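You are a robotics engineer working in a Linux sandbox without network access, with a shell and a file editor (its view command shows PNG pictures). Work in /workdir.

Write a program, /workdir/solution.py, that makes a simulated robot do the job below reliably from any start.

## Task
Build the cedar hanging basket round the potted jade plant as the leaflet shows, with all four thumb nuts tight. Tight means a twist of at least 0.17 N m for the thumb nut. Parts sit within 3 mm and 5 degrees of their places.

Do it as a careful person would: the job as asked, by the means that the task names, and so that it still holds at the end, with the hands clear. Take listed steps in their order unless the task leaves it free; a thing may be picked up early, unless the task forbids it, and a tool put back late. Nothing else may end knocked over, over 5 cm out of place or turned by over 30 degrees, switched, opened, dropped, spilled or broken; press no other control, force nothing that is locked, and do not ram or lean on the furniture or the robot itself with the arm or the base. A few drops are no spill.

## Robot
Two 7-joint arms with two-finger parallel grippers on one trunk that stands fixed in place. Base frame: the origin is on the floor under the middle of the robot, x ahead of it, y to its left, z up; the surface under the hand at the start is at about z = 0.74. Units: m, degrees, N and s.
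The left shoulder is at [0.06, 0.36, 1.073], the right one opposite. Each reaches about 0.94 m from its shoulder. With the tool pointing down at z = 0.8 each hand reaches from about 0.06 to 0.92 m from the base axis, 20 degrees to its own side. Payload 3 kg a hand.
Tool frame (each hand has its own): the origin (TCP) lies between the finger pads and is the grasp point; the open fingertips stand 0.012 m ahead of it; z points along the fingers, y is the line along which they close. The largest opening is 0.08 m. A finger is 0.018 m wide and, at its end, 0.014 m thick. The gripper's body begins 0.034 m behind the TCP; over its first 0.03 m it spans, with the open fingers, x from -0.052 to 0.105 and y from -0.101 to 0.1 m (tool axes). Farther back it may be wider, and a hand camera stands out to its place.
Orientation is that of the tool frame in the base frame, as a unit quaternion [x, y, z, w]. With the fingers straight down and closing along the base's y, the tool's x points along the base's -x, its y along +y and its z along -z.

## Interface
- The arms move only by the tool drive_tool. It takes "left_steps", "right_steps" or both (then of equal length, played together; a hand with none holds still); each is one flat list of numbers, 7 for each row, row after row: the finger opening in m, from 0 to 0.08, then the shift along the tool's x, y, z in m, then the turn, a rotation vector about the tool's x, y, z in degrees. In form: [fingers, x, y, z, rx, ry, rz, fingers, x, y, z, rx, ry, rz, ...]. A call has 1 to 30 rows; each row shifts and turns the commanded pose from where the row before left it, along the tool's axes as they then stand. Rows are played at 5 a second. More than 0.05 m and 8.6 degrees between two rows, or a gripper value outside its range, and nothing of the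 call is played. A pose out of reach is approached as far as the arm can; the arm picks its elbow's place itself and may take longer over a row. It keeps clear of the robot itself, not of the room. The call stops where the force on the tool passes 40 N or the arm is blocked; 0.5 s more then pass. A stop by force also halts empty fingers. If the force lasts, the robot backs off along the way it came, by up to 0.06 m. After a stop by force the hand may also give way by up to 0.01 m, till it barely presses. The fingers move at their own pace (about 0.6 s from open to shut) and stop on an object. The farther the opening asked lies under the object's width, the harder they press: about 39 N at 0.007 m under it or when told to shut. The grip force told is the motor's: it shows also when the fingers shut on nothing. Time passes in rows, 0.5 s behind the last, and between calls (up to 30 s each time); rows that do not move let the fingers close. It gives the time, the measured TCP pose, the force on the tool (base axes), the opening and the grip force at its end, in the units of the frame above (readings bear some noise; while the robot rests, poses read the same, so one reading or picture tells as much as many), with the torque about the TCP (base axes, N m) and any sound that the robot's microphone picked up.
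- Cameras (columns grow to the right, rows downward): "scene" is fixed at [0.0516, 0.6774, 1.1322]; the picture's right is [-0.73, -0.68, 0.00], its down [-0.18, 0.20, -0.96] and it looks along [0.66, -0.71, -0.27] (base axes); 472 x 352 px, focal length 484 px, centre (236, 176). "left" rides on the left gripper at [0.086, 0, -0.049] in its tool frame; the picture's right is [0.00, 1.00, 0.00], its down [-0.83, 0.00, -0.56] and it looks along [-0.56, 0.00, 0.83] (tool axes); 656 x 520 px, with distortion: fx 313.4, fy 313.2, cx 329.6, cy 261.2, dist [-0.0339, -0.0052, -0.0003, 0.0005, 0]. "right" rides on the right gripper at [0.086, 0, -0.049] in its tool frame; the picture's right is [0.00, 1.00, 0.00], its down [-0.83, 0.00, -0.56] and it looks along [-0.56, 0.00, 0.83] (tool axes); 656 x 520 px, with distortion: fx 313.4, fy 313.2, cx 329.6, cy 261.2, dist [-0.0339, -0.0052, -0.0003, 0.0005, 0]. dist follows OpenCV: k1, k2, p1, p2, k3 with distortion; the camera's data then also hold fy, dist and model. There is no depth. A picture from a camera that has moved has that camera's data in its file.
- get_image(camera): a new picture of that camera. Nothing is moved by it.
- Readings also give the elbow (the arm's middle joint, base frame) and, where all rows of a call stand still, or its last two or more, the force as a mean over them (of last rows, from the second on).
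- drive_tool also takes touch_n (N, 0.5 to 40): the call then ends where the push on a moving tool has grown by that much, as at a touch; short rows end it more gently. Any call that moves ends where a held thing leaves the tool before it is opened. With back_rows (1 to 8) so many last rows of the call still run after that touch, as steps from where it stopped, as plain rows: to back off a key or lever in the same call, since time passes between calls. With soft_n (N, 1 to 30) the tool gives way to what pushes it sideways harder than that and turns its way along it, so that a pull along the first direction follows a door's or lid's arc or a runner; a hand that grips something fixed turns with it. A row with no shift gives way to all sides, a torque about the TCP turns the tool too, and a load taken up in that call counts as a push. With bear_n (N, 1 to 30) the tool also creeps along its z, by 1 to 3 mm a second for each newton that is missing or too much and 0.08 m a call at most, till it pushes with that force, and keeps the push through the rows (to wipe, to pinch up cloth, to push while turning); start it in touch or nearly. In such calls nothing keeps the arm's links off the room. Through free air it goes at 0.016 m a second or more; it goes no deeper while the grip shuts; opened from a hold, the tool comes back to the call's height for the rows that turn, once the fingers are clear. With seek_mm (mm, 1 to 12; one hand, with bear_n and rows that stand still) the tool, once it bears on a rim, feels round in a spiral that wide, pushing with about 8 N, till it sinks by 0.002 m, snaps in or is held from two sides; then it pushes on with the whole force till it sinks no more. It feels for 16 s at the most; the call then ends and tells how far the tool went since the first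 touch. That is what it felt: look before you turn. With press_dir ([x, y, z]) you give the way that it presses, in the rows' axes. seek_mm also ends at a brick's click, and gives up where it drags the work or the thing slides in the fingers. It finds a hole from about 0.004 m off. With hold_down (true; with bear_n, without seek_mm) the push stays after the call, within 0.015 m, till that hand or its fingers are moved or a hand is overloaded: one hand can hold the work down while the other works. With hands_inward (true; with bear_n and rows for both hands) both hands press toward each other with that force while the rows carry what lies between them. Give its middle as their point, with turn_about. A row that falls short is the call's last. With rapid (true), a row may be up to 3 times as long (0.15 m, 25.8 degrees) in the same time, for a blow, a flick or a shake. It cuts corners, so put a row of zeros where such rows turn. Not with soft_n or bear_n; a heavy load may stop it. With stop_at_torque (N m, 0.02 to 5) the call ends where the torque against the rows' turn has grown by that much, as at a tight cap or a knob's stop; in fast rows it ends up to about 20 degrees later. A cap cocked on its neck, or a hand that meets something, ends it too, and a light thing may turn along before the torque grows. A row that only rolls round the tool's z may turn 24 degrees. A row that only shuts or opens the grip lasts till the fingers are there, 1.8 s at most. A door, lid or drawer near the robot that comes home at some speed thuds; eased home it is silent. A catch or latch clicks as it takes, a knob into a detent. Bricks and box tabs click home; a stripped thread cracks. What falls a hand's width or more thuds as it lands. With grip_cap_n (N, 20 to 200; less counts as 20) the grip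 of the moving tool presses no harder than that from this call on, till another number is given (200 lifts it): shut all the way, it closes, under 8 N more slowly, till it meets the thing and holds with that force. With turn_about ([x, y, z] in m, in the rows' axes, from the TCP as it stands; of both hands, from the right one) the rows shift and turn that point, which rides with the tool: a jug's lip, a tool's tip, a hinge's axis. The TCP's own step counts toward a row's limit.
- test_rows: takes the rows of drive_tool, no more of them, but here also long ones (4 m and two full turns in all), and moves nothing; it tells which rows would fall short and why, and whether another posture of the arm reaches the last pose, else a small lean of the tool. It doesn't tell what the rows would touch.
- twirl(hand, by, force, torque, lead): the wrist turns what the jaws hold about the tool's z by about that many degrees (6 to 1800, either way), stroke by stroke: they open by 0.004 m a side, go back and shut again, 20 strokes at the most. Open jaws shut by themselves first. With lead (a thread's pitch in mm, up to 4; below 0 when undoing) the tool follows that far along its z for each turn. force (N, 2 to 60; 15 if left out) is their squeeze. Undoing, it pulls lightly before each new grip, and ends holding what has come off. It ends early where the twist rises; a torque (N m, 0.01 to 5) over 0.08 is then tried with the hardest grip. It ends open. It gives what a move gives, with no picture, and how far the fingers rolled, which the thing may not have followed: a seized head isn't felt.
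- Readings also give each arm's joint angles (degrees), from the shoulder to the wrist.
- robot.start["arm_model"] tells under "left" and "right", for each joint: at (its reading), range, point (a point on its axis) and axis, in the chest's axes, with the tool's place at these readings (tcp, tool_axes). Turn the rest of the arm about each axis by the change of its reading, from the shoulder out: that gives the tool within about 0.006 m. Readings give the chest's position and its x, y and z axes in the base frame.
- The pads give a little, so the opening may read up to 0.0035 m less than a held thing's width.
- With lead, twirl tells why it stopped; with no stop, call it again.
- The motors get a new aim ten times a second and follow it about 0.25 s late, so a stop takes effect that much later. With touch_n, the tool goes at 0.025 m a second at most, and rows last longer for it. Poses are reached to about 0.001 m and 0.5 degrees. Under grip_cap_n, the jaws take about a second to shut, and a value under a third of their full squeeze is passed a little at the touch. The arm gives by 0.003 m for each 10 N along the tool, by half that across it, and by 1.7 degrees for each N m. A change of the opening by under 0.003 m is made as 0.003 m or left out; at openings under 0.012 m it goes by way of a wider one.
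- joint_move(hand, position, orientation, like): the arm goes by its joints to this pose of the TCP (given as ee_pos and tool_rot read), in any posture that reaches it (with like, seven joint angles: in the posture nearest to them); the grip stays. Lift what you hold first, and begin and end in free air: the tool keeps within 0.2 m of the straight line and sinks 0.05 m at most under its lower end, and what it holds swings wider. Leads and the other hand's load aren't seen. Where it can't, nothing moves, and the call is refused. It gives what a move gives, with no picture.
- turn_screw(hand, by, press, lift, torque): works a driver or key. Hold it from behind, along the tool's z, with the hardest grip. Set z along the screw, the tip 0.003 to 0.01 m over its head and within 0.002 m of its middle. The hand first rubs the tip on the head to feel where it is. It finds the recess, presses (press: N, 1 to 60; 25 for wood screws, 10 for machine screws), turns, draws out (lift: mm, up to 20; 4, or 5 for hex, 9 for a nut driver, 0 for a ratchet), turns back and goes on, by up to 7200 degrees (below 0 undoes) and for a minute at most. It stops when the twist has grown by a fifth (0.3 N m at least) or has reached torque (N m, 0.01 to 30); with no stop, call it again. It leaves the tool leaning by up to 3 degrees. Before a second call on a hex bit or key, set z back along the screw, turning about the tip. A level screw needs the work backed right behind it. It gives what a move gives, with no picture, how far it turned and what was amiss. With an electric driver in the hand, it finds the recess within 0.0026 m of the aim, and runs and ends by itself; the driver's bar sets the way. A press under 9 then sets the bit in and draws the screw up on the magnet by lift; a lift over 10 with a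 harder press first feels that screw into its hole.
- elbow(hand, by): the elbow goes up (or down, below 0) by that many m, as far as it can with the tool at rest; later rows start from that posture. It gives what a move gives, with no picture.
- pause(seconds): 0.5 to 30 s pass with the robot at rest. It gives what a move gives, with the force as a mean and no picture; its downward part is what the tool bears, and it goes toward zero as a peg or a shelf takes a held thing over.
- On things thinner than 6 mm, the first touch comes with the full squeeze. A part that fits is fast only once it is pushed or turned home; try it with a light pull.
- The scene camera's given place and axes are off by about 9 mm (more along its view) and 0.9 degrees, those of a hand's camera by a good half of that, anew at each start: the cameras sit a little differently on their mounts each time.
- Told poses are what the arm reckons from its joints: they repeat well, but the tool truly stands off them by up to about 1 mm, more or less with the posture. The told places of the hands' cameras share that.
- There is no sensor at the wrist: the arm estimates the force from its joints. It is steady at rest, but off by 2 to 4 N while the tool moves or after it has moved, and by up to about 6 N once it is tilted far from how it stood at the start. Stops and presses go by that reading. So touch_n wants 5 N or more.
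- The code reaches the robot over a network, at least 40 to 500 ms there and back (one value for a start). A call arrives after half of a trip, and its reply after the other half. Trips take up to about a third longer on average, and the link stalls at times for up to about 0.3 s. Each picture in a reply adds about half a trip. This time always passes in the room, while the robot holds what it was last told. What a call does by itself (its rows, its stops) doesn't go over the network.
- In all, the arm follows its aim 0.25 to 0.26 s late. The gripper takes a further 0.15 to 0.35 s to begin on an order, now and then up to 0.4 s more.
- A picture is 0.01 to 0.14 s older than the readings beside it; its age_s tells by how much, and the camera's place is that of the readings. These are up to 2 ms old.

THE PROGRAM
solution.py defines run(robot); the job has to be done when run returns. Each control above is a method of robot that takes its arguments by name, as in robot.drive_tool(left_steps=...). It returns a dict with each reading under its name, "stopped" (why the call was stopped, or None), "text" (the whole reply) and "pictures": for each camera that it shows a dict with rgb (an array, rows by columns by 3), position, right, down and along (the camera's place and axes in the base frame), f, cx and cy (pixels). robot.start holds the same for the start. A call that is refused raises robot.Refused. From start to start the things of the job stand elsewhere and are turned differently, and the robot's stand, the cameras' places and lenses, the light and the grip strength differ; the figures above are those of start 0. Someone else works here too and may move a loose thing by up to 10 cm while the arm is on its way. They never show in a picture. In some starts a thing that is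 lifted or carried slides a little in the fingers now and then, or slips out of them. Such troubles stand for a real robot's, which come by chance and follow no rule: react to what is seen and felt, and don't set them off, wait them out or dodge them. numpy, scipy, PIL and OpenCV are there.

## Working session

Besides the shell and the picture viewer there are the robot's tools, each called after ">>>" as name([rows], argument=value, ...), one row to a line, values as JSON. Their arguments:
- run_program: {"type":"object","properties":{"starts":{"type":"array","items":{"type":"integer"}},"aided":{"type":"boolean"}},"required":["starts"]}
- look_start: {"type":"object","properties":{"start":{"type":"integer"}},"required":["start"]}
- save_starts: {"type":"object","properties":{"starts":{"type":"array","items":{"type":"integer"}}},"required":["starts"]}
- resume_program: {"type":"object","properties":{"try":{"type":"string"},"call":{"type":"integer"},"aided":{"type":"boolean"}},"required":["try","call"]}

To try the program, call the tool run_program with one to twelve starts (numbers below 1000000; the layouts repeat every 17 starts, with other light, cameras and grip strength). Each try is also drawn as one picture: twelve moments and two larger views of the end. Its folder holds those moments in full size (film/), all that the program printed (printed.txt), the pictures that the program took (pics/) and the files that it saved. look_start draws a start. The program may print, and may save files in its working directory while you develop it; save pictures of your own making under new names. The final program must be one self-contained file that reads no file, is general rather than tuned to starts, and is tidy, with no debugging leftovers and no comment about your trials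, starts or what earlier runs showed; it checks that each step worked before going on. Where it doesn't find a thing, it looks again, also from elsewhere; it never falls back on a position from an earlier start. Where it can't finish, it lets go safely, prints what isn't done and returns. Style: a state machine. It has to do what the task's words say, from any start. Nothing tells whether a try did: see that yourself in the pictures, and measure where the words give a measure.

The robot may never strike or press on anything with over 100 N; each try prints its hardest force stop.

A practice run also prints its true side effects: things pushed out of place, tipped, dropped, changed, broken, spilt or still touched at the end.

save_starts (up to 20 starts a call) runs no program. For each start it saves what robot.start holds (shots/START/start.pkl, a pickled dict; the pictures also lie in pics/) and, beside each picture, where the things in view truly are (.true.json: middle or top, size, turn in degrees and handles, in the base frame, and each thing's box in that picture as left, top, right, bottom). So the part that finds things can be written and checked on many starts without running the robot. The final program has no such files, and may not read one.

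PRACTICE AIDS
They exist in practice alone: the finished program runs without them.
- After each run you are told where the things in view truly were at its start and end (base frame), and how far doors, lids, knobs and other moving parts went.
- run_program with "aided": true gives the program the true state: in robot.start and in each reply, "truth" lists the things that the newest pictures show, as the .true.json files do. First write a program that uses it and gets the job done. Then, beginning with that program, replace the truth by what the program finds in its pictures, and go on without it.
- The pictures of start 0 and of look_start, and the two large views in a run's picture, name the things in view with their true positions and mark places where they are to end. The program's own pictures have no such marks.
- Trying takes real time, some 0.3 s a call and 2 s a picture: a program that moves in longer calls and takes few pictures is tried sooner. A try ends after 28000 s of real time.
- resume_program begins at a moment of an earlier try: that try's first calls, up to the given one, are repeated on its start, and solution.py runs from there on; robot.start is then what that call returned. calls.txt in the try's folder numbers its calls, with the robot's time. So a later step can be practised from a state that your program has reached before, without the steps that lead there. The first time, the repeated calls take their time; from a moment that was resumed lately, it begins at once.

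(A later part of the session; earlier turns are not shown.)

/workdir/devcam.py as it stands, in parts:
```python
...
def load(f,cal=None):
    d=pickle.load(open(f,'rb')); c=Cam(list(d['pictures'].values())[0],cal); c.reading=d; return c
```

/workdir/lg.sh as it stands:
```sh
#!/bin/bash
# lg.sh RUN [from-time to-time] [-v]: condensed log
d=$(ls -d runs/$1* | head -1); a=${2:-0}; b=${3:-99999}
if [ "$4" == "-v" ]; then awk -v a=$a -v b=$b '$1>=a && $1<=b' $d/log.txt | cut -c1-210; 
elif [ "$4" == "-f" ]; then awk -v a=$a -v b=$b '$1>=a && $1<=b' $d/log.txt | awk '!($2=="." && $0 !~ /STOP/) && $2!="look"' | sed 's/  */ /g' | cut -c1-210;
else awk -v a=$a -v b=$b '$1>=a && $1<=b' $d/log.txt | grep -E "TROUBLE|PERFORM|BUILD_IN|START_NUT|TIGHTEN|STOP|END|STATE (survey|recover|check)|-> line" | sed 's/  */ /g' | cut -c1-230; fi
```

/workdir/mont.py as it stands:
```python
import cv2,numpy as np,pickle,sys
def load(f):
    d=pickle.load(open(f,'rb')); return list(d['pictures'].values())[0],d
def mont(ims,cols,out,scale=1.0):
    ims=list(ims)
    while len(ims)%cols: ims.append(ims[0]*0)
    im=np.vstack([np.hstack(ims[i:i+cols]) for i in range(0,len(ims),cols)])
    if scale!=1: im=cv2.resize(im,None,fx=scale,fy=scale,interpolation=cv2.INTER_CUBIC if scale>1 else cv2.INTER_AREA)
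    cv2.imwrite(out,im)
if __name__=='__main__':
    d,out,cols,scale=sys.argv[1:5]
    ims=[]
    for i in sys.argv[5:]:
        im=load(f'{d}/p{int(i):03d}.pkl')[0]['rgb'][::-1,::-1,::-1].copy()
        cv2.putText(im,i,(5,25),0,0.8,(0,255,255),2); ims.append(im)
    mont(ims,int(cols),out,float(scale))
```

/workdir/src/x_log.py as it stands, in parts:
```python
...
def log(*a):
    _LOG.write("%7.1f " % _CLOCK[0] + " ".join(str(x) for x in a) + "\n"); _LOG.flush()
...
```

```bash
cd /workdir; grep -h -n "TROUBLE" runs/026*/log.txt | cut -c1-200; for d in runs/026*; do echo $d; grep -c "" $d/log.txt; done; cat t_site3.py; cat t_plan.py; cat dev.py
```

```text
619:  759.3 TROUBLE the floor is not where it should be | nuts:1969 start_nut:1770 line_up:1702 locate:1573
677:  847.5 TROUBLE not found: floor, slat, plant, hanger, nut | survey:1922
731:  920.8 TROUBLE not found: floor, slat, plant, hanger, nut | survey:1922
787:  995.9 TROUBLE not found: floor, slat, plant, hanger, nut | survey:1922
842: 1068.7 TROUBLE not found: floor, slat, plant, hanger, nut | survey:1922
902: 1148.9 TROUBLE not found: floor, slat, plant, hanger, nut | survey:1922
958: 1223.2 TROUBLE not found: floor, slat, plant, hanger, nut | survey:1922
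306:  326.9 TROUBLE the slat stuck above its seat | slats:1954 build:1950 build_in:1732
689:  882.9 TROUBLE the left hand was stopped: stopped in row 3 (left hand): the arm was blocked (forearm on something outside); the commanded pose is now the measured one | nuts:1969 start_nut:1770 l
785: 1005.7 TROUBLE the left hand was stopped: stopped in row 2 (left hand): the arm was blocked (forearm on something outside); the commanded pose is now the measured one | nuts:1969 start_nut:1770 l
1008: 1442.7 TROUBLE the left hand was stopped: stopped in row 7 (left hand): the arm was blocked (forearm on something outside); the commanded pose is now the measured one | nuts:1969 start_nut:1770 
1098: 1560.3 TROUBLE the left hand was stopped: stopped in row 3 (left hand): the arm was blocked (forearm on something outside); the commanded pose is now the measured one | nuts:1969 start_nut:1770 
1188: 1678.3 TROUBLE the left hand was stopped: stopped in row 2 (left hand): the arm was blocked (forearm on something outside); the commanded pose is now the measured one | nuts:1969 start_nut:1770 
1285: 1800.9 TROUBLE the left hand was stopped: stopped in row 2 (left hand): the arm was blocked (forearm on something outside); the commanded pose is now the measured one | nuts:1969 start_nut:1770 
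884: 1417.1 TROUBLE the floor is not where it should be | nuts:1969 start_nut:1770 line_up:1702 locate:1573
977: 1534.7 TROUBLE the left hand fell short | nuts:1969 start_nut:1770 line_up:1700 go:994
983: 1539.4 TROUBLE the left hand was stopped: stopped in row 4 (left hand): the arm was blocked (forearm on something outside); the commanded pose is now the measured one | recover:1983 free:1833 put
1082: 1660.7 TROUBLE the floor is not where it should be | nuts:1969 start_nut:1770 line_up:1702 locate:1573
1179: 1781.7 TROUBLE the floor is not where it should be | nuts:1969 start_nut:1770 line_up:1702 locate:1573
1279: 1905.0 TROUBLE the floor is not where it should be | nuts:1969 start_nut:1770 line_up:1702 locate:1573
1378: 2028.1 TROUBLE the floor is not where it should be | nuts:1969 start_nut:1770 line_up:1702 locate:1573
120:  147.0 TROUBLE the left hand was stopped: stopped in row 7 (left hand): the held thing left the tool; the commanded pose is now the measured one | site:1942 perform:1657 set_down:1638 travel:1564
226:  281.9 TROUBLE the right hand was stopped: stopped in row 7 (right hand): the held thing left the tool; the commanded pose is now the measured one | site:1942 perform:1656 take:1622 go:991
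233:  289.8 TROUBLE the right hand was stopped: stopped in row 14 (right hand): the arm was blocked; the commanded pose is now the measured one | survey:1913 look_round:1901 travel:1563 park:1558 foll
250:  291.5 TROUBLE the right hand was stopped: stopped in row 2 (right hand): the arm was blocked (forearm on something outside); the commanded pose is now the measured one | survey:1913 look_round:1
267:  293.4 TROUBLE the right hand was stopped: stopped in row 2 (right hand): the arm was blocked; the commanded pose is now the measured one | survey:1913 look_round:1901 travel:1563 park:1558 follo
284:  295.3 TROUBLE the right hand was stopped: stopped in row 3 (right hand): the arm was blocked; the commanded pose is now the measured one | survey:1913 look_round:1901 travel:1563 park:1558 follo
709:  679.4 TROUBLE the way to the hanger is not free | hanger:1960 build:1950 build_in:1720 take:1617 reach_for:1600
runs/026_start0
975
runs/026_start10
1302
runs/026_start11
1395
runs/026_start9
712
import dev
from dev import *
R=FakeRobot(0); arms=[Arm(R,h) for h in HANDS]
for a in arms: print(a.chain.posture(a.pose).elbow, (a.elbow-a.chain.shoulder), a.chain.posture(a.parking).elbow, [round(a.chain.posture(Pose([x,y,z],tool_axes(yw,p))).elbow,2) for x,y,z,yw,p in SURVEY[a.name]],[a.chain.reaches(Pose([x,y,z],tool_axes(yw,p))) for x,y,z,yw,p in SURVEY[a.name]])
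W=World(arms,0.74,[Thing(FLOOR,flat_pose(.5,0,.74,0))],None,np.empty((0,3)))
for x,y,yaw in ((.52,-.04,-3),(.56,0,0),(.56,-.08,-7),(.60,-.04,-3),(.62,-.04,-3),(.60,-.12,-8)):
    f=flat_pose(x,y,.74,yaw); print(x,y,yaw)
    for pitch in (-10,-15,-20,-24,-28,-32):
        dev.NUT_PITCH=pitch
        print("   ",pitch," | ".join(" ".join("%3d"%s.width for s in W.strokes(f,seat)) for seat in SEATS[NUT]))
from dev import *
from t_find import draw
import time
SH={s.name:s for s in (FLOOR,SLAT,NUT,PLANT,HANGER)}
def world_of(d):
    w=pickle.load(open(d+"/world.pkl","rb")); arms=[Arm(FakeRobot(),h) for h in HANDS]
    fixed=w["leaves"]; fixed=fixed[fixed[:,0]>0.5]
    return World(arms,w["level"],[Thing(SH[n],Pose(p,R)) for n,p,R in w["things"]],w["free"]&(GRID[...,0]>NEAREST),fixed)
FAILS=[]
def say(m,t): return "%s:%s%s(%.2f,%.2f)>(%.2f,%.2f)%s"%(m.arm.name[0],m.grip.use.name[0] if not t else "*",m.thing.shape.name[0],*m.thing.pose.p[:2],*m.goal.p[:2],"")
def simulate(W,out,verbose=True):
    site=None; ims=[]; slow=0
    for n in range(45):
        t=time.time(); shape=next((s for s in (SLAT,PLANT,HANGER,NUT) if W.loose(s)),None)
        if shape is None: break
        final=False
        if shape in (SLAT,PLANT) and not W.workable(W.floor.pose):
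            m=W.toward_site()
            if m.thing is W.floor: out.append("[%.0f]"%m.goal.yaw); W.goal=None
        elif shape is SLAT and not W.built() and W.tidy(): m=W.tidy(); out.append("tidy")
        elif shape is NUT:
            seat,st=W.next_rod(); out.append("<%d>"%st[0].width)
            m,final=W.toward(W.loose(NUT),W.nut_goals(seat,st))
        else: m,final=W.toward(W.loose(shape),W.seat_goals(shape))
        dt=time.time()-t; slow+=dt
        out.append(say(m,final)+("{%.0fs}"%dt if dt>3 else ""))
        for a in W.arms:
            if a is not m.arm: a.pose=a.parking
        a=m.arm; a.opening=a.width=m.grip.opening
        try:
            W.route(a,(m.thing.pose@m.grip.pose).raised(HOVER)); a.pose=(m.thing.pose@m.grip.pose).raised(0.02)
            if m.grip.use in (Use.BUILD,Use.CARRY):
                a.pose=m.thing.pose@m.grip.pose; m.thing.rest_on(a); a.load=m.thing
                W.route(a,(m.goal@m.grip.pose).raised(0.09 if final else 0.02))
        except Trouble as e: out.append("!!ROUTE%d"%(a.load is not None)); FAILS.append((a,a.pose,a.load,m))
        a.load=None; m.thing.base=None; m.thing.pose=m.goal; a.pose=(m.goal@m.grip.pose).raised(HOVER)
        if final: m.thing.rest_on(W.floor)
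    print(n,"moves, plan %.0fs:"%slow," ".join(out) if verbose else "")
if __name__=="__main__":
    ims=[]
    print({s.name:[sum(g.use is u for g in G) for u in Use] for s,G in GRIPS.items()})
    for d in sorted(sum([glob.glob("runs/%s*" % a) for a in sys.argv[1:]], [])):
        print(d[-7:],end=" "); 
        out=[]; W=world_of(d)
        try: simulate(W,out)
        except Exception as e:
            print(" ".join(out),"\n   FAIL",repr(e)); pickle.dump([(t.shape.name,t.place.p,t.place.R,t.base is not None) for t in W.things],open("v/fail%s.pkl"%d.split("start")[1],"wb"))
        ims.append(draw(W.things,W.free,W.fixed))
    mont(ims,min(3,len(ims)),"v/m.png")
import sys, glob, pickle, json, os, re
import numpy as np, cv2
exec("".join(open(f).read() for f in sorted(glob.glob("/workdir/src/[0-9]*.py"))))
np.set_printoptions(precision=4, suppress=True, linewidth=200)
from mont import mont
def log(*a): pass
def load_view(f, lenses=None):
    d = pickle.load(open(f, "rb")); pic = dict(d["picture"]); pic["rgb"] = cv2.imdecode(pic["rgb"], 1)
    lens = None if lenses is None else lenses.get(d["hand"])
    if lens is None:
        lens = Lens.__new__(Lens); lens.mount = Pose(d["lens"][0], d["lens"][1]); lens.told_axes = d["lens"][2]; lens.balance = d["lens"][3]
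        if lenses is not None: lenses[d["hand"]] = lens
    v = View(pic, Pose(d["p"], d["R"]), d["width"], lens); v.hand = d["hand"]; v.truth = d["truth"]; v.clock = d["clock"]; v.number = int(f[-7:-4])
    v.world = [Thing({s.name: s for s in (FLOOR, SLAT, NUT, PLANT, HANGER)}[n], Pose(p, R)) for n, p, R in d.get("world", [])]
    v.load = [v.world[i] for i in d.get("held", [])]; v.held = [Thing(t.shape, t.pose) for t in v.load]
    for t in v.world:
        fl = next(x for x in v.world if x.shape is FLOOR)
        if t is not fl and t not in v.load and any((fl.pose.inverse() @ t.pose).gap(s)[0] < 0.004 for s in SEATS[t.shape]): t.rest_on(fl)
    return v
def rundir(n, start=None):
    return sorted(glob.glob("/workdir/runs/%03d_start%s" % (n, "*" if start is None else start)))[0]
def load_run(d, numbers=None, share=True):
    lenses = {} if share else None
    fs = sorted(glob.glob(d + "/v[0-9]*.pkl")) if numbers is None else [d + "/v%03d.pkl" % i for i in numbers]
    return [load_view(f, lenses) for f in fs]
def upright(v, label=True):
    im = v.rgb[::-1, ::-1, ::-1].copy()
    if label: cv2.putText(im, str(v.number), (5, 25), 0, 0.8, (0, 255, 255), 2)
    return im
def overlay(thing, view, scene=(), size=380, reach=0.004, materials=None):
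    e = Edges(thing, view, scene, reach, materials, thing.pose.p)
    px = view.project(thing.cloud); lo, hi = px.min(0), px.max(0); c = (lo + hi) / 2; h = min((hi - lo).max() / 2 + 8, 330); k = size / (2 * h)
    M = np.array([[-k, 0, size / 2 + k * c[0]], [0, -k, size / 2 + k * c[1]]])
    im = cv2.warpAffine(view.rgb[..., ::-1].copy(), M, (size, size), flags=cv2.INTER_CUBIC)
    for p, n, s in zip(e.pixels, e.normals, e.shift):
        a = M @ np.r_[p, 1]
        if np.isfinite(s):
            b = M @ np.r_[p + n * s, 1]; cv2.line(im, tuple((a * 16).astype(int)), tuple((b * 16).astype(int)), (0, 255, 255), 1, cv2.LINE_AA, 4)
        cv2.circle(im, tuple((a * 16).astype(int)), 16, (255, 255, 0) if np.isfinite(s) else (0, 0, 255), -1, cv2.LINE_AA, 4)
    cv2.putText(im, str(view.number), (5, 20), 0, 0.6, (0, 255, 255), 1)
    return im
class FakeRobot:
    def __init__(self, n=0): self.start = pickle.load(open("/workdir/shots/%d/start.pkl" % n, "rb"))
if __name__ == "__main__":
    d, cols, scale = sys.argv[1:4]
    d = d if "/" in d else glob.glob("/workdir/runs/%s*" % d)[0]
    mont([upright(v) for v in load_run(d, [int(i) for i in sys.argv[4:]])], int(cols), "/workdir/v/m.png", float(scale))
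```

```bash
cd /workdir; ./lg.sh 026_start10 295 330 -v | cut -c1-200; echo; ./lg.sh 026_start10 700 800 -v | grep " \. " | awk 'NR%4==0' | cut -c1-210 | head -20
```

```text
  295.8     . 154 l [ 0.5887 -0.0984  0.8064] yaw -122.5 tilt 15.2 F [-0.7  2.3  3.4] Tz 0.05 w 0.0196 g21 q [ 36  49   9  85 -28  53 -61] el 0.03   
  298.4     . 155 l [ 0.5886 -0.0982  0.8245] yaw -122.5 tilt 15.2 F [-0.6  1.6 -1.3] Tz -0.28 w 0.0247 g0 q [ 36  47  10  86 -27  54 -62] el 0.03   
  300.1     . 156 l [ 0.5886 -0.0982  0.8641] yaw -122.5 tilt 15.2 F [0.9 2.2 1. ] Tz -0.18 w 0.0247 g0 q [ 36  43  10  86 -26  57 -63] el 0.03   
  300.1   look 53 left
  300.1       fit floor [53] 0.83/347 by [0.1 0.2 0.4] [ 0.   0.  -0.1] ERR [-0.5  0.1 -0.6] yaw -0.4 tilt 0.0/0
  300.1       fit floor [53] 0.81/261 by [ 0.  -0.1 -0.2] [ 0.  0. -0.] ERR [-0.5 -0.  -0.8] yaw -0.4 tilt 0.0/0
  300.1       fit slat [53] 1.00/47 by [-0.2 -0.1  0.5] [ 0.2 -0.1 -0. ] ERR [-0.9  0.8 -1. ] yaw -0.4 tilt 0.3/0
  300.1       fit slat [53] 1.00/47 by [-0.  0.  0.] [0. 0. 0.] ERR [-0.9  0.8 -1. ] yaw -0.4 tilt 0.3/0
  300.1 STATE slats call 157
  300.1 BUILD_IN left BUILD slat [0.7794 0.1218 0.7494] yaw 90 -> [0.5614 0.0085 0.8207] yaw 148 open 0.025
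  303.9     . 158 l [0.7785 0.1263 0.8773] yaw -89.9 tilt 15.3 F [0.5 1.6 3. ] Tz -0.05 w 0.0247 g0 q [ 20  55   2  61 -17  70 -62] el 0.01   
  305.6     . 159 l [0.7802 0.1254 0.8157] yaw -90.3 tilt 14.8 F [0.  1.8 0. ] Tz -0.01 w 0.0247 g0 q [ 20  61   2  60 -18  65 -61] el 0.01   
  305.6   look 54 left
  305.6       fit slat [54] 1.00/96 by [-0.1  0.4 -0.5] [0. 0. 0.] ERR [-0.7  0.2 -1.1] yaw -0.0 tilt 0.0/0
  305.6       fit slat [54] 1.00/96 by [-0. -0. -0.] [ 0.  0. -0.] ERR [-0.7  0.2 -1.1] yaw -0.0 tilt 0.0/0
  310.4     . 161 l [0.7795 0.1262 0.7555] yaw -90.0 tilt 15.1 F [1.3 0.7 1.7] Tz 0.12 w 0.0247 g0 q [ 20  68   2  56 -18  63 -60] el 0.01   
  310.4   look 55 left
  310.4       fit slat [55] 0.98/47 by [ 0.3 -0.2 -0.2] [ 0.  0. -0.] ERR [-0.4  0.  -1.4] yaw -0.1 tilt 0.0/0
  310.4       fit slat [54, 55] 0.99/143 by [-0.1  0.   0.1] [ 0.   0.  -0.1] ERR [-0.6  0.  -1.3] yaw -0.1 tilt 0.0/0
  312.3     . 163 l [0.7795 0.1262 0.7555] yaw -90.0 tilt 15.1 F [1.4 0.6 1.8] Tz 0.13 w 0.0196 g21 q [ 20  68   2  56 -18  62 -60] el 0.01   
  314.6     . 164 l [0.7795 0.1262 0.7754] yaw -90.0 tilt 15.1 F [1.2 1.6 0.6] Tz -0.10 w 0.0196 g21 q [ 20  66   2  58 -18  63 -60] el 0.01   
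  314.6 LINE_UP 
  318.6     . 165 l [ 0.5185 -0.0585  0.8776] yaw -32.2 tilt 14.9 F [-0.7  2.6  0.8] Tz -0.02 w 0.0196 g21 q [38 34  5 97  0 64 10] el 0.01   
  318.6   look 56 left
  318.6       fit slat held 0.93/28 by [ 0.1 -0.1  0.6] [-0.2 -0.2  0.1] ERR [ 0.1  0.2 -0.6] yaw -0.2 tilt 0.3/0
  318.6       fit floor [56] 0.84/344 by [-0.1  0.1  0.2] [ 0.  0. -0.] ERR [-0.5  0.1 -0.6] yaw -0.4 tilt 0.0/0
  318.6       fit floor [56] 0.75/210 by [0.1 0.  0.2] [0. 0. 0.] ERR [-0.5  0.1 -0.4] yaw -0.4 tilt 0.0/0
  321.6     . 167 l [0.558  0.0102 0.8662] yaw -32.6 tilt 15.1 F [0.5 3.2 1.2] Tz 0.12 w 0.0196 g21 q [ 34  33   1 100   0  62   2] el 0.00   
  321.6   look 57 left
  321.6       fit slat held 1.00/32 by [-0.1 -0.  -0. ] [-0.1 -0.  -0. ] ERR [-0.5  0.8 -1.1] yaw 0.5 tilt 0.2/0
  321.6       fit floor [57] 0.75/217 by [-0.  -0.1  0. ] [0. 0. 0.] ERR [-0.5  0.1 -0.4] yaw -0.4 tilt 0.0/0
  321.6       fit floor [56, 57] 0.72/375 by [-0.1  0.1  0. ] [ 0.  0. -0.] ERR [-0.6  0.1 -0.4] yaw -0.5 tilt 0.0/0
  321.6   -> line_up [-0.13  0.52  0.  ]
  324.9     . 169 l [0.5581 0.01   0.8523] yaw -32.6 tilt 15.1 F [-0.7  1.7  0.9] Tz 0.08 w 0.0196 g21 q [ 34  34   1 100   0  60   2] el 0.00   
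  324.9   look 58 left
  324.9       fit slat held 1.00/31 by [-0.  -0.   0.1] [-0.1 -0.  -0. ] ERR [-0.4  0.6 -0.9] yaw 0.5 tilt 0.3/0
  326.9     . 171 l [0.5579 0.0103 0.8446] yaw -32.5 tilt 14.8 F [ 0.3 -0.5  0.7] Tz -0.01 w 0.0196 g21 q [ 34  35   1 101   0  59   2] el 0.00 STOP stopped in row 5 (left hand): the force on the tool
  326.9 TROUBLE the slat stuck above its seat | slats:1954 build:1950 build_in:1732
  326.9 STATE recover call 171
  328.1     . 172 l [0.558  0.0102 0.8442] yaw -32.6 tilt 15.2 F [0.4 0.5 1.2] Tz -0.02 w 0.0196 g21 q [ 34  35   1 100   0  60   3] el 0.00   
  328.1 PUT_AWAY 

  718.3     . 355 r [ 0.5438 -0.1697  0.8526] yaw 157.7 tilt 10.1 F [-0.8 -1.1  2.8] Tz 0.20 w 0.0245 g21 q [  -1   20   21  128   -1   41 -138] el -0.03   
  736.1     . 359 r [ 0.5441 -0.1701  0.8513] yaw 157.8 tilt 9.9 F [ 2.8 -0.2 -1. ] Tz 0.16 w 0.0239 g21 q [  -1   20   21  128   -1   40 -138] el -0.03   
  753.9     . 363 r [ 0.5437 -0.1701  0.8511] yaw 157.8 tilt 10.0 F [-0.4 -0.6 -2.5] Tz 0.21 w 0.0245 g21 q [  -2   20   21  128   -1   40 -138] el -0.04   
  773.3     . 367 r [ 0.5442 -0.1698  0.8522] yaw 157.8 tilt 9.9 F [ 1.6  0.4 -0.5] Tz 0.17 w 0.0245 g21 q [  -2   20   22  128   -1   40 -138] el -0.04   
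  791.1     . 371 r [ 0.5443 -0.1705  0.8512] yaw 157.6 tilt 10.4 F [ 0.5 -1.1 -1.4] Tz 0.12 w 0.0239 g21 q [  -2   21   22  128   -1   41 -138] el -0.04   
```

```bash
cd /workdir; cat > t_stat.py <<'E'
import re,sys,glob,numpy as np
from collections import defaultdict
S=defaultdict(list); B=defaultdict(list)
for d in sum([glob.glob("runs/%s*"%a) for a in sys.argv[1:]],[]):
    for l in open(d+"/log.txt"):
        m=re.search(r"fit (\w+) (held|\[[^\]]*\]) ([\d.]+)/(\d+) by \[([^\]]*)\] \[([^\]]*)\]",l)
        if m:
            k=(m[1],"held" if m[2]=="held" else "multi" if "," in m[2] else "single")
            S[k].append((float(m[3]),int(m[4]))); B[k].append((np.linalg.norm([float(x) for x in m[5].split()]),np.linalg.norm([float(x) for x in m[6].split()])))
for k in sorted(S):
    a=np.array(S[k]); b=np.array(B[k])
    print(k,len(a),"share",np.sort(a[:,0])[:5],np.percentile(a[:,0],[10,50]).round(2),"count",np.percentile(a[:,1],[0,50]),"mm",np.sort(b[:,0])[-3:].round(1),"deg",np.sort(b[:,1])[-3:].round(1))
E
python3 t_stat.py 026; ./lg.sh 026_start9 138 150 -v | cut -c1-160;  ./lg.sh 026_start9 276 283 -v | cut -c1-160
```

```text
('floor', 'multi') 47 share [0.63 0.65 0.65 0.69 0.71] [0.71 0.81] count [ 49. 368.] mm [1.  1.1 1.7] deg [0.3 0.3 0.3]
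('floor', 'single') 243 share [0.06 0.34 0.36 0.36 0.37] [0.66 0.81] count [ 28. 255.] mm [4.7 5.8 8.6] deg [0.9 1.4 2.8]
('hanger', 'held') 11 share [0.57 0.63 0.65 0.65 0.69] [0.63 0.71] count [145. 328.] mm [1.3 2.1 2.2] deg [0.4 0.4 0.4]
('hanger', 'multi') 4 share [0.64 0.7  0.73 0.75] [0.66 0.72] count [423.  664.5] mm [0.4 0.4 1.2] deg [0.  0.  0.1]
('hanger', 'single') 22 share [0.55 0.55 0.6  0.6  0.63] [0.6  0.68] count [167.  315.5] mm [1.5 1.5 3.1] deg [0.2 0.3 0.7]
('nut', 'held') 60 share [0.62 0.65 0.68 0.69 0.69] [0.71 0.78] count [33. 34.] mm [1.2 2.2 3.1] deg [1.4 1.7 1.8]
('nut', 'multi') 38 share [0.49 0.71 0.72 0.73 0.73] [0.73 0.92] count [146. 150.] mm [0.6 0.6 0.6] deg [0.  0.5 0.8]
('nut', 'single') 182 share [0.44 0.47 0.49 0.49 0.49] [0.62 0.94] count [67. 79.] mm [1.7 1.7 1.9] deg [1.9 3.  4.5]
('plant', 'held') 12 share [0.91 0.94 0.96 0.96 0.98] [0.94 0.98] count [51.  52.5] mm [1.8 2.4 5.7] deg [0.8 1.  1. ]
('plant', 'multi') 4 share [0.88 0.88 0.92 0.96] [0.88 0.9 ] count [112. 113.] mm [0.1 0.1 0.1] deg [0. 0. 0.]
('plant', 'single') 26 share [0.75 0.76 0.85 0.85 0.87] [0.85 0.9 ] count [52. 60.] mm [1.1 1.2 1.6] deg [0. 0. 0.]
('slat', 'held') 83 share [0.73 0.79 0.79 0.81 0.81] [0.86 0.97] count [20. 31.] mm [1.2 1.3 9.1] deg [1.  1.9 4.2]
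('slat', 'multi') 36 share [0.85 0.91 0.92 0.95 0.97] [0.96 0.99] count [ 64. 148.] mm [0.3 0.5 0.8] deg [0.1 0.1 0.1]
('slat', 'single') 180 share [0.65 0.7  0.74 0.76 0.82] [0.9 1. ] count [27. 71.] mm [2.7 2.9 8.4] deg [ 1.1  1.1 10.6]
  141.4     . 75 l [ 0.5647 -0.043   0.7567] yaw -120.3 tilt 9.9 F [ 1.2 -0.8  1.4] Tz -0.15 w 0.0355 g0 q [ 21  46  17 104  -4  32 -84] el 0.05   
  141.4   look 28 left
  141.4       fit nut [28] 0.96/69 by [0.1 0.3 0.5] [0. 0. 0.] ERR [ 0.5 -0.6 -0. ] yaw 9.0 tilt 0.0/0
  141.4       fit nut [27, 28] 0.94/149 by [0.2 0.3 0.1] [0. 0. 0.] ERR [ 0.7 -0.3  0.1] yaw 9.0 tilt 0.0/0
  142.9     . 77 l [ 0.5647 -0.043   0.7567] yaw -120.3 tilt 9.9 F [ 1.1 -0.7  1.4] Tz -0.16 w 0.0239 g29 q [ 21  46  17 104  -4  32 -84] el 0.05   
  145.1     . 78 l [ 0.5643 -0.0425  0.7766] yaw -120.3 tilt 9.9 F [ 0.3 -0.9 -1.2] Tz -0.19 w 0.0239 g29 q [ 20  44  18 105  -4  33 -84] el 0.05   
  147.0     . 79 l [0.5686 0.0672 0.8362] yaw -119.9 tilt 10.0 F [ 1.  -1.7  0.5] Tz -0.13 w 0.0 g23 q [  7  29  21 119   0  34 -94] el 0.04 STOP stopped in row
  147.0 TROUBLE the left hand was stopped: stopped in row 7 (left hand): the held thing left the tool; the commanded pose is now the measured one | site:1942 pe
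  147.0 STATE recover call 79
  148.1     . 80 l [0.5686 0.0671 0.8362] yaw -119.9 tilt 9.9 F [ 0.8 -1.4  0.7] Tz -0.12 w 0.0 g23 q [  7  29  21 119   0  34 -94] el 0.04   
  278.7     . 151 r [ 0.6143 -0.104   0.7579] yaw 79.8 tilt 10.0 F [-0.8  0.1  0.1] Tz -0.17 w 0.0351 g0 q [ 40  41 -15 113  41  27 -87] el 0.06   
  278.7   look 52 right
  278.7       fit nut [52] 0.86/71 by [ 0.4  0.2 -0.8] [0. 0. 0.] ERR [-0.4  0.3  0.2] yaw -89.0 tilt 0.0/0
  278.7       fit nut [51, 52] 0.91/149 by [-0.   0.4 -0.1] [0. 0. 0.] ERR [-0.4  0.7  0. ] yaw -89.0 tilt 0.0/0
  280.3     . 153 r [ 0.6143 -0.104   0.7579] yaw 80.3 tilt 10.0 F [-0.7  0.3  0.3] Tz -0.19 w 0.0239 g29 q [ 40  41 -15 113  41  27 -88] el 0.06   
  281.9     . 154 r [ 0.6143 -0.1052  0.7773] yaw 80.2 tilt 10.1 F [ 1.   1.1 -0.8] Tz -0.11 w 0.0 g22 q [ 42  38 -17 114  41  29 -88] el 0.07 STOP stopped in r
  281.9 TROUBLE the right hand was stopped: stopped in row 7 (right hand): the held thing left the tool; the commanded pose is now the measured one | site:1942 
  281.9 STATE recover call 154
  282.9     . 155 r [ 0.6143 -0.1052  0.7773] yaw 80.3 tilt 10.0 F [ 1.   1.1 -1. ] Tz -0.05 w 0.0 g22 q [ 42  38 -17 114  41  29 -88] el 0.07   
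```

```bash
cd /workdir; for d in runs/026*; do grep -n -B4 -A7 -E "fit slat \[[0-9]+\] .* \[ *[-0-9.]+ +[-0-9.]+ +-?10\.[0-9]\]|fit slat held [^ ]* by \[ *-?[5-9]\.|fit slat held [^ ]* by \[ *[-0-9.]+ +-?[5-9]\.|fit plant held [^ ]* by \[[^]]*[4-9]\.[^]]*\] \[" $d/log.txt | cut -c1-150; done | head -70
```

```text
405-  405.3 LINE_UP 
406-  408.9     . 224 r [ 0.5198 -0.079   0.995 ] yaw 57.4 tilt 0.1 F [-0.6 -0.7 -2. ] Tz 0.10 w 0.016 g39 q [ 21   4  11 126  -1  50 -25] el -0.00   
407-  410.3     . 225 r [ 0.5205 -0.0786  0.9914] yaw 57.7 tilt 0.2 F [-0.9  2.1 -2.9] Tz 0.00 w 0.016 g39 q [ 21   4  11 126  -1  50 -26] el -0.00   
408-  410.3   look 75 right
409:  410.3       fit plant held 1.00/51 by [-1.7 -4.9 -2.3] [-1. -0. -0.] ERR [0.3 0.1 1.2] yaw -6.3 tilt 1.1/1
410-  410.3       fit floor [75] 0.89/278 by [0.5 0.  0.9] [ 0.  0. -0.] ERR [0.2 0.  0.7] yaw 0.5 tilt 0.0/0
411-  410.3       fit floor [75] 0.86/167 by [-0.1 -0.   0.1] [0. 0. 0.] ERR [0.1 0.  0.8] yaw 0.5 tilt 0.0/0
412-  412.4     . 227 r [ 0.5218 -0.0752  0.9834] yaw 57.7 tilt 0.9 F [-1.4  1.  -2. ] Tz -0.01 w 0.016 g40 q [ 21   5  11 126   0  49 -26] el -0.00  
413-  412.4   look 76 right
414-  412.4       fit plant held 0.98/51 by [-0.1 -0.5  0. ] [-0.3  0.1  0. ] ERR [-0.6 -0.7  1.2] yaw -6.3 tilt 0.5/0
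415-  412.4       fit floor [76] 0.88/266 by [-0.1 -0.  -0.1] [ 0.  0. -0.] ERR [ 0.  -0.   0.7] yaw 0.4 tilt 0.0/0
416-  412.4       fit floor [75, 76] 0.85/320 by [ 0. -0. -0.] [0. 0. 0.] ERR [ 0.  -0.   0.7] yaw 0.4 tilt 0.0/0
598-  586.0     . 326 l [0.7964 0.1346 0.7711] yaw -173.2 tilt 44.7 F [ 1.6 -0.1 -0.4] Tz -0.05 w 0.0605 g0 q [ 24  58 -13  82 -87   8 -68] el 0.01  {
599-  587.4     . 327 l [0.7998 0.135  0.771 ] yaw -173.4 tilt 44.8 F [-1.1 -0.9 -2.9] Tz -0.09 w 0.0605 g0 q [ 24  58 -13  81 -86   8 -70] el 0.01  {
600-  589.0     . 328 l [0.8    0.135  0.8307] yaw -173.4 tilt 44.8 F [ 1.  -0.7 -3.9] Tz -0.04 w 0.0605 g0 q [ 22  50 -10  87 -80  10 -79] el 0.01  {
601-  589.0   look 111 left
602:  589.0       fit slat [111] 1.00/39 by [-6.4 -5.5 -0.4] [ 0.   0.  10.6] ERR [ 0.2 -0.6 -0.8] yaw -0.6 tilt 0.0/0
603-  589.0       fit slat [111] 1.00/39 by [-0.  -0.1 -0.2] [ 0.  0. -0.] ERR [ 0.2 -0.7 -1. ] yaw -0.6 tilt 0.0/0
604-  589.0 STATE slats call 329
605-  589.0 PERFORM left CARRY slat [0.7772 0.1283 0.749 ] yaw 107 -> [0.78   0.15   0.7503] yaw 107 open 0.032
606-  594.4     . 330 l [0.7758 0.1322 0.8151] yaw -72.6 tilt 0.2 F [ 1.8 -1.  -0.5] Tz -0.16 w 0.0323 g0 q [ 10  56  11  72 -12  54 -49] el 0.03  {'h
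607-  594.4   look 112 left
608-  594.4       fit slat [112] 1.00/96 by [0.2 0.9 1.1] [0.  0.  0.1] ERR [0.4 0.1 0. ] yaw -0.5 tilt 0.0/0
609-  594.4       fit slat [112] 1.00/96 by [-0.  0.  0.] [0. 0. 0.] ERR [0.4 0.1 0.1] yaw -0.5 tilt 0.0/0
```

```bash
cd /workdir; grep -h -o "{.*" runs/026*/log.txt | sed 's/[0-9][0-9.]*/N/g' | cut -c1-200 | sort | uniq -c | sort -rn | head; grep -n "{'h" runs/026*/log.txt | cut -c1-60,140-330 | head -8; python3 - <<'E'
import pickle
s=pickle.load(open("/workdir/shots/0/start.pkl","rb")); print(s["arm_model"]["left"]["range"])
E
```

```text
    655 {'hardest press of base, trunk or arm so far': 'N N'} 
     34 {'the left forearm leant on something, up to N N': '', 'hardest press of base, trunk or arm so far': 'N N'} 
     13 {'stopped in row N (right hand)': 'the torque grew by the amount asked; the commanded pose is now the measured one'} 
      8 {'the left forearm leant on something, up to N N': ''} 
      6 {'the left forearm leant on something, up to N N': '', 'hardest press of base, trunk or arm so far': 'N N', 'stopped in row N (left hand)': 'the arm was blocked (forearm on something outside); the com
      4 {'stopped in row N (right hand)': "the force on the tool changed by as much as was asked; the commanded pose now lies on the row's line, as far along as the tool got"} 
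      4 {'stopped in row N (left hand)': "the force on the tool changed by as much as was asked; the commanded pose now lies on the row's line, as far along as the tool got"} 
      4 {'hardest press of base, trunk or arm so far': 'N N', 'stopped in row N (left hand)': 'the torque grew by the amount asked; the commanded pose is now the measured one'} 
      3 {'stopped in row N (left hand)': 'the torque grew by the amount asked; the commanded pose is now the measured one'} 
      3 {'hardest press of base, trunk or arm so far': 'N N', 'stopped in row N (left hand)': "the force on the tool changed by as much as was asked; the commanded pose now lies on the row's line, as far alon
runs/026_start0/log.txt:624:  764.7     . 354 l [0.6853 0.00   52  -11   72   15   66 -152] el -0.02  {'hardest press of base, trunk or arm so far': '34 N'} 
runs/026_start0/log.txt:625:  766.3     . 355 l [ 0.6881 -0.35   59   -9   69   16   61 -152] el -0.02  {'hardest press of base, trunk or arm so far': '34 N'} 
runs/026_start0/log.txt:628:  767.9     . 357 l [ 0.6891 -0.34   61   -8   68   15   60 -152] el -0.02  {'hardest press of base, trunk or arm so far': '34 N'} 
runs/026_start0/log.txt:629:  769.5     . 358 l [ 0.6895 -0. 35   62  -10   67   17   60 -153] el -0.02  {'hardest press of base, trunk or arm so far': '34 N'} 
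runs/026_start0/log.txt:630:  771.6     . 359 l [ 0.6895 -0.5   60  -10   69   16   61 -153] el -0.02  {'hardest press of base, trunk or arm so far': '34 N'} 
runs/026_start0/log.txt:631:  773.2     . 360 l [0.6894 0.00  55  -10   70   15   64 -152] el -0.02  {'hardest press of base, trunk or arm so far': '34 N'} 
runs/026_start0/log.txt:636:  780.4     . 362 l [0.4706 0.177 111   6  96  23] el 0.02  {'hardest press of base, trunk or arm so far': '34 N'} 
runs/026_start0/log.txt:638:  783.0     . 364 l [0.609  0.153  92  15  88  10] el -0.05  {'hardest press of base, trunk or arm so far': '34 N'} 
[[-164.0, 164.0], [-99.0, 99.0], [-164.0, 164.0], [6.0, 174.0], [-164.0, 164.0], [-33.0, 179.0], [-209.0, 119.0]]
```

```bash
cd /workdir; for d in runs/026*; do awk '/fit slat held/ {s=$0; gsub(/[\[\]]/," ",s); n=split(s,a," "); m=sqrt(a[7]^2+a[8]^2+a[9]^2); r=sqrt(a[10]^2+a[11]^2+a[12]^2); if (m>3||r>1.5) print FILENAME, $0}' $d/log.txt; done | cut -c1-170; ./lg.sh 026_start10 326 342 -v | cut -c1-150; ls runs/011*/ | head -30; ls runs/012_start0 | head -30
```

```text
runs/026_start0/log.txt   111.5       fit slat held 1.00/45 by [ 0.2  0.  -9.1] [1.9 0.  0.1] ERR [-0.1 -0.2  2.4] yaw -0.5 tilt 1.9/0
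runs/026_start10/log.txt   335.0       fit slat held 1.00/43 by [ 0.1 -0.1  0.2] [-2.3 -3.5 -0. ] ERR [-0.6  0.4  0. ] yaw 0.3 tilt 4.1/4
  326.9     . 171 l [0.5579 0.0103 0.8446] yaw -32.5 tilt 14.8 F [ 0.3 -0.5  0.7] Tz -0.01 w 0.0196 g21 q [ 34  35   1 101   0  59   2] el 0.00 STOP s
  326.9 TROUBLE the slat stuck above its seat | slats:1954 build:1950 build_in:1732
  326.9 STATE recover call 171
  328.1     . 172 l [0.558  0.0102 0.8442] yaw -32.6 tilt 15.2 F [0.4 0.5 1.2] Tz -0.02 w 0.0196 g21 q [ 34  35   1 100   0  60   3] el 0.00   
  328.1 PUT_AWAY 
  330.1     . 173 l [0.5577 0.0104 0.8644] yaw -32.6 tilt 15.2 F [-1.8  1.8  1.4] Tz -0.18 w 0.0196 g21 q [ 34  33   2 100   0  62   3] el 0.00   
  333.1     . 174 l [0.4469 0.1824 0.8813] yaw -32.7 tilt 15.8 F [2.  2.2 1.5] Tz 0.08 w 0.0196 g21 q [ 27   6  -2 140  -2  49  -6] el -0.00   
  335.0     . 175 l [0.4468 0.1828 0.776 ] yaw -32.5 tilt 15.5 F [0.1 0.  1.5] Tz 0.11 w 0.0196 g21 q [ 26  22  -1 140  -3  34  -4] el -0.00   
  335.0   look 59 left
  335.0       fit slat held 1.00/43 by [ 0.1 -0.1  0.2] [-2.3 -3.5 -0. ] ERR [-0.6  0.4  0. ] yaw 0.3 tilt 4.1/4
  336.8     . 177 l [0.4465 0.1821 0.7614] yaw -32.6 tilt 19.3 F [-0.2  2.8  2.2] Tz 0.15 w 0.0196 g22 q [ 27  25  -1 136  -3  38  -4] el -0.00   
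  338.7     . 178 l [0.447  0.1818 0.7558] yaw -32.6 tilt 19.3 F [0.  2.8 2.7] Tz 0.19 w 0.0196 g21 q [ 27  26  -1 136  -3  37  -4] el -0.00 STOP stop
  340.8     . 179 l [0.4472 0.1814 0.7759] yaw -32.6 tilt 19.3 F [0.  1.5 1.7] Tz -0.05 w 0.0317 g0 q [ 27  23  -1 136  -3  40  -4] el -0.00   
calls.txt
film
film.png
log.txt
pics
printed.txt
solution.py
v001.pkl
v002.pkl
v003.pkl
v004.pkl
v005.pkl
v006.pkl
v007.pkl
v008.pkl
v009.pkl
calls.txt
film
film.png
log.txt
pics
printed.txt
solution.py
v001.pkl
v002.pkl
v003.pkl
v004.pkl
v005.pkl
```

```bash
cd /workdir; ./lg.sh 026_start0 92 122 -v | cut -c1-170
```

```text
   93.3     . 51 r [ 0.4792 -0.2714  0.7579] yaw 60.1 tilt 10.0 F [-3.2  1.   3.7] Tz 0.00 w 0.024 g39 q [ -7  25  19 150  21  -1 -71] el -0.03   
   95.7     . 52 r [ 0.4794 -0.2714  0.7762] yaw 60.1 tilt 10.0 F [-1.5  0.2 -1.2] Tz -0.05 w 0.0348 g0 q [ -7  21  19 152  22   2 -71] el -0.02   
   97.3     . 53 r [ 0.4792 -0.2715  0.8163] yaw 60.1 tilt 10.0 F [ 0.1  1.1 -1.2] Tz -0.01 w 0.0348 g0 q [ -7  13  20 154  22   9 -69] el -0.01   
   97.3   look 22 right
   97.3       fit nut [22] 0.69/80 by [-0.5 -0.9  1.4] [0. 0. 0.] ERR [-0.6 -0.9  0.8] yaw 68.2 tilt 0.0/0
   97.3       fit nut [22] 0.69/80 by [-0.2 -0.3  0.4] [0. 0. 0.] ERR [-0.7 -1.2  1.2] yaw 68.2 tilt 0.0/0
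   97.3 STATE site call 54
   97.3 PERFORM right BUILD slat [0.529  0.0899 0.7494] yaw 93 -> [0.51   0.21   0.7494] yaw 93 open 0.032
  101.5     . 55 r [0.53   0.0854 0.8167] yaw 93.2 tilt 14.9 F [-0.3  0.9 -1.4] Tz -0.14 w 0.0316 g0 q [ 40  42   7  94 -19  56 -35] el -0.02   
  101.5   look 23 right
  101.5       fit slat [23] 1.00/96 by [ 0.1 -0.2  0.5] [0. 0. 0.] ERR [ 0.1 -0.3 -0.1] yaw -0.5 tilt 0.0/0
  101.5       fit slat [23] 1.00/96 by [-0. -0.  0.] [0. 0. 0.] ERR [ 0.1 -0.3 -0.1] yaw -0.5 tilt 0.0/0
  105.9     . 57 r [0.5303 0.0856 0.7565] yaw 93.4 tilt 15.3 F [-2.4  2.1  0.7] Tz 0.04 w 0.0316 g0 q [ 40  49   6  92 -20  52 -34] el -0.02   
  105.9   look 24 right
  105.9       fit slat [24] 0.98/54 by [-0.1  0.  -0.2] [0. 0. 0.] ERR [-0.  -0.3 -0.3] yaw -0.5 tilt 0.0/0
  105.9       fit slat [23, 24] 0.99/150 by [0.  0.  0.1] [ 0.  0. -0.] ERR [ 0.  -0.3 -0.2] yaw -0.5 tilt 0.0/0
  107.3     . 59 r [0.5303 0.0856 0.7564] yaw 93.4 tilt 15.3 F [-2.5  2.1  0.9] Tz 0.03 w 0.0192 g38 q [ 40  49   6  92 -20  52 -34] el -0.02   
  109.5     . 60 r [0.5299 0.0859 0.7763] yaw 93.4 tilt 15.3 F [-1.8  0.5 -1.1] Tz -0.08 w 0.0188 g40 q [ 40  47   6  92 -20  53 -34] el -0.02   
  111.5     . 61 r [0.51   0.2056 0.7762] yaw 93.4 tilt 15.0 F [-0.5  1.1  0.1] Tz -0.10 w 0.0188 g39 q [ 48  62   8  64 -18  68 -31] el -0.02   
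  111.5   look 25 right
  111.5       fit slat held 1.00/45 by [ 0.2  0.  -9.1] [1.9 0.  0.1] ERR [-0.1 -0.2  2.4] yaw -0.5 tilt 1.9/0
  113.1     . 63 r [0.51   0.206  0.7718] yaw 93.4 tilt 16.8 F [ 0.2  2.6 -0.4] Tz -0.10 w 0.0188 g39 q [ 50  64   8  61 -19  70 -31] el -0.02   
  114.7     . 64 r [0.5109 0.207  0.7683] yaw 93.5 tilt 16.3 F [-0.5  1.5  0.5] Tz -0.04 w 0.0188 g39 q [ 49  64   8  60 -19  69 -31] el -0.02 STOP stopped in row 5 (righ
  116.7     . 65 r [0.5106 0.2071 0.7881] yaw 93.5 tilt 16.2 F [-0.6 -0.1 -1.9] Tz 0.06 w 0.032 g0 q [ 49  62   8  62 -18  70 -31] el -0.02   
  118.3     . 66 r [0.5114 0.207  0.8282] yaw 93.5 tilt 16.4 F [-1.1  2.2 -1. ] Tz -0.14 w 0.032 g0 q [ 49  58   8  63 -18  73 -32] el -0.02   
  118.3   look 26 right
  118.3       fit slat [26] 1.00/96 by [-1.7 -0.3  0.6] [0. 0. 0.] ERR [ 0.2 -0.4 -0. ] yaw -0.3 tilt 0.0/0
  118.3       fit slat [26] 1.00/96 by [-0. -0.  0.] [ 0.  0. -0.] ERR [ 0.2 -0.4  0. ] yaw -0.3 tilt 0.0/0
  118.3 STATE site call 67
  118.3 PERFORM left BUILD nut [ 0.5826 -0.0506  0.7474] yaw -0 -> [0.42   0.06   0.7474] yaw -0 open 0.035
```

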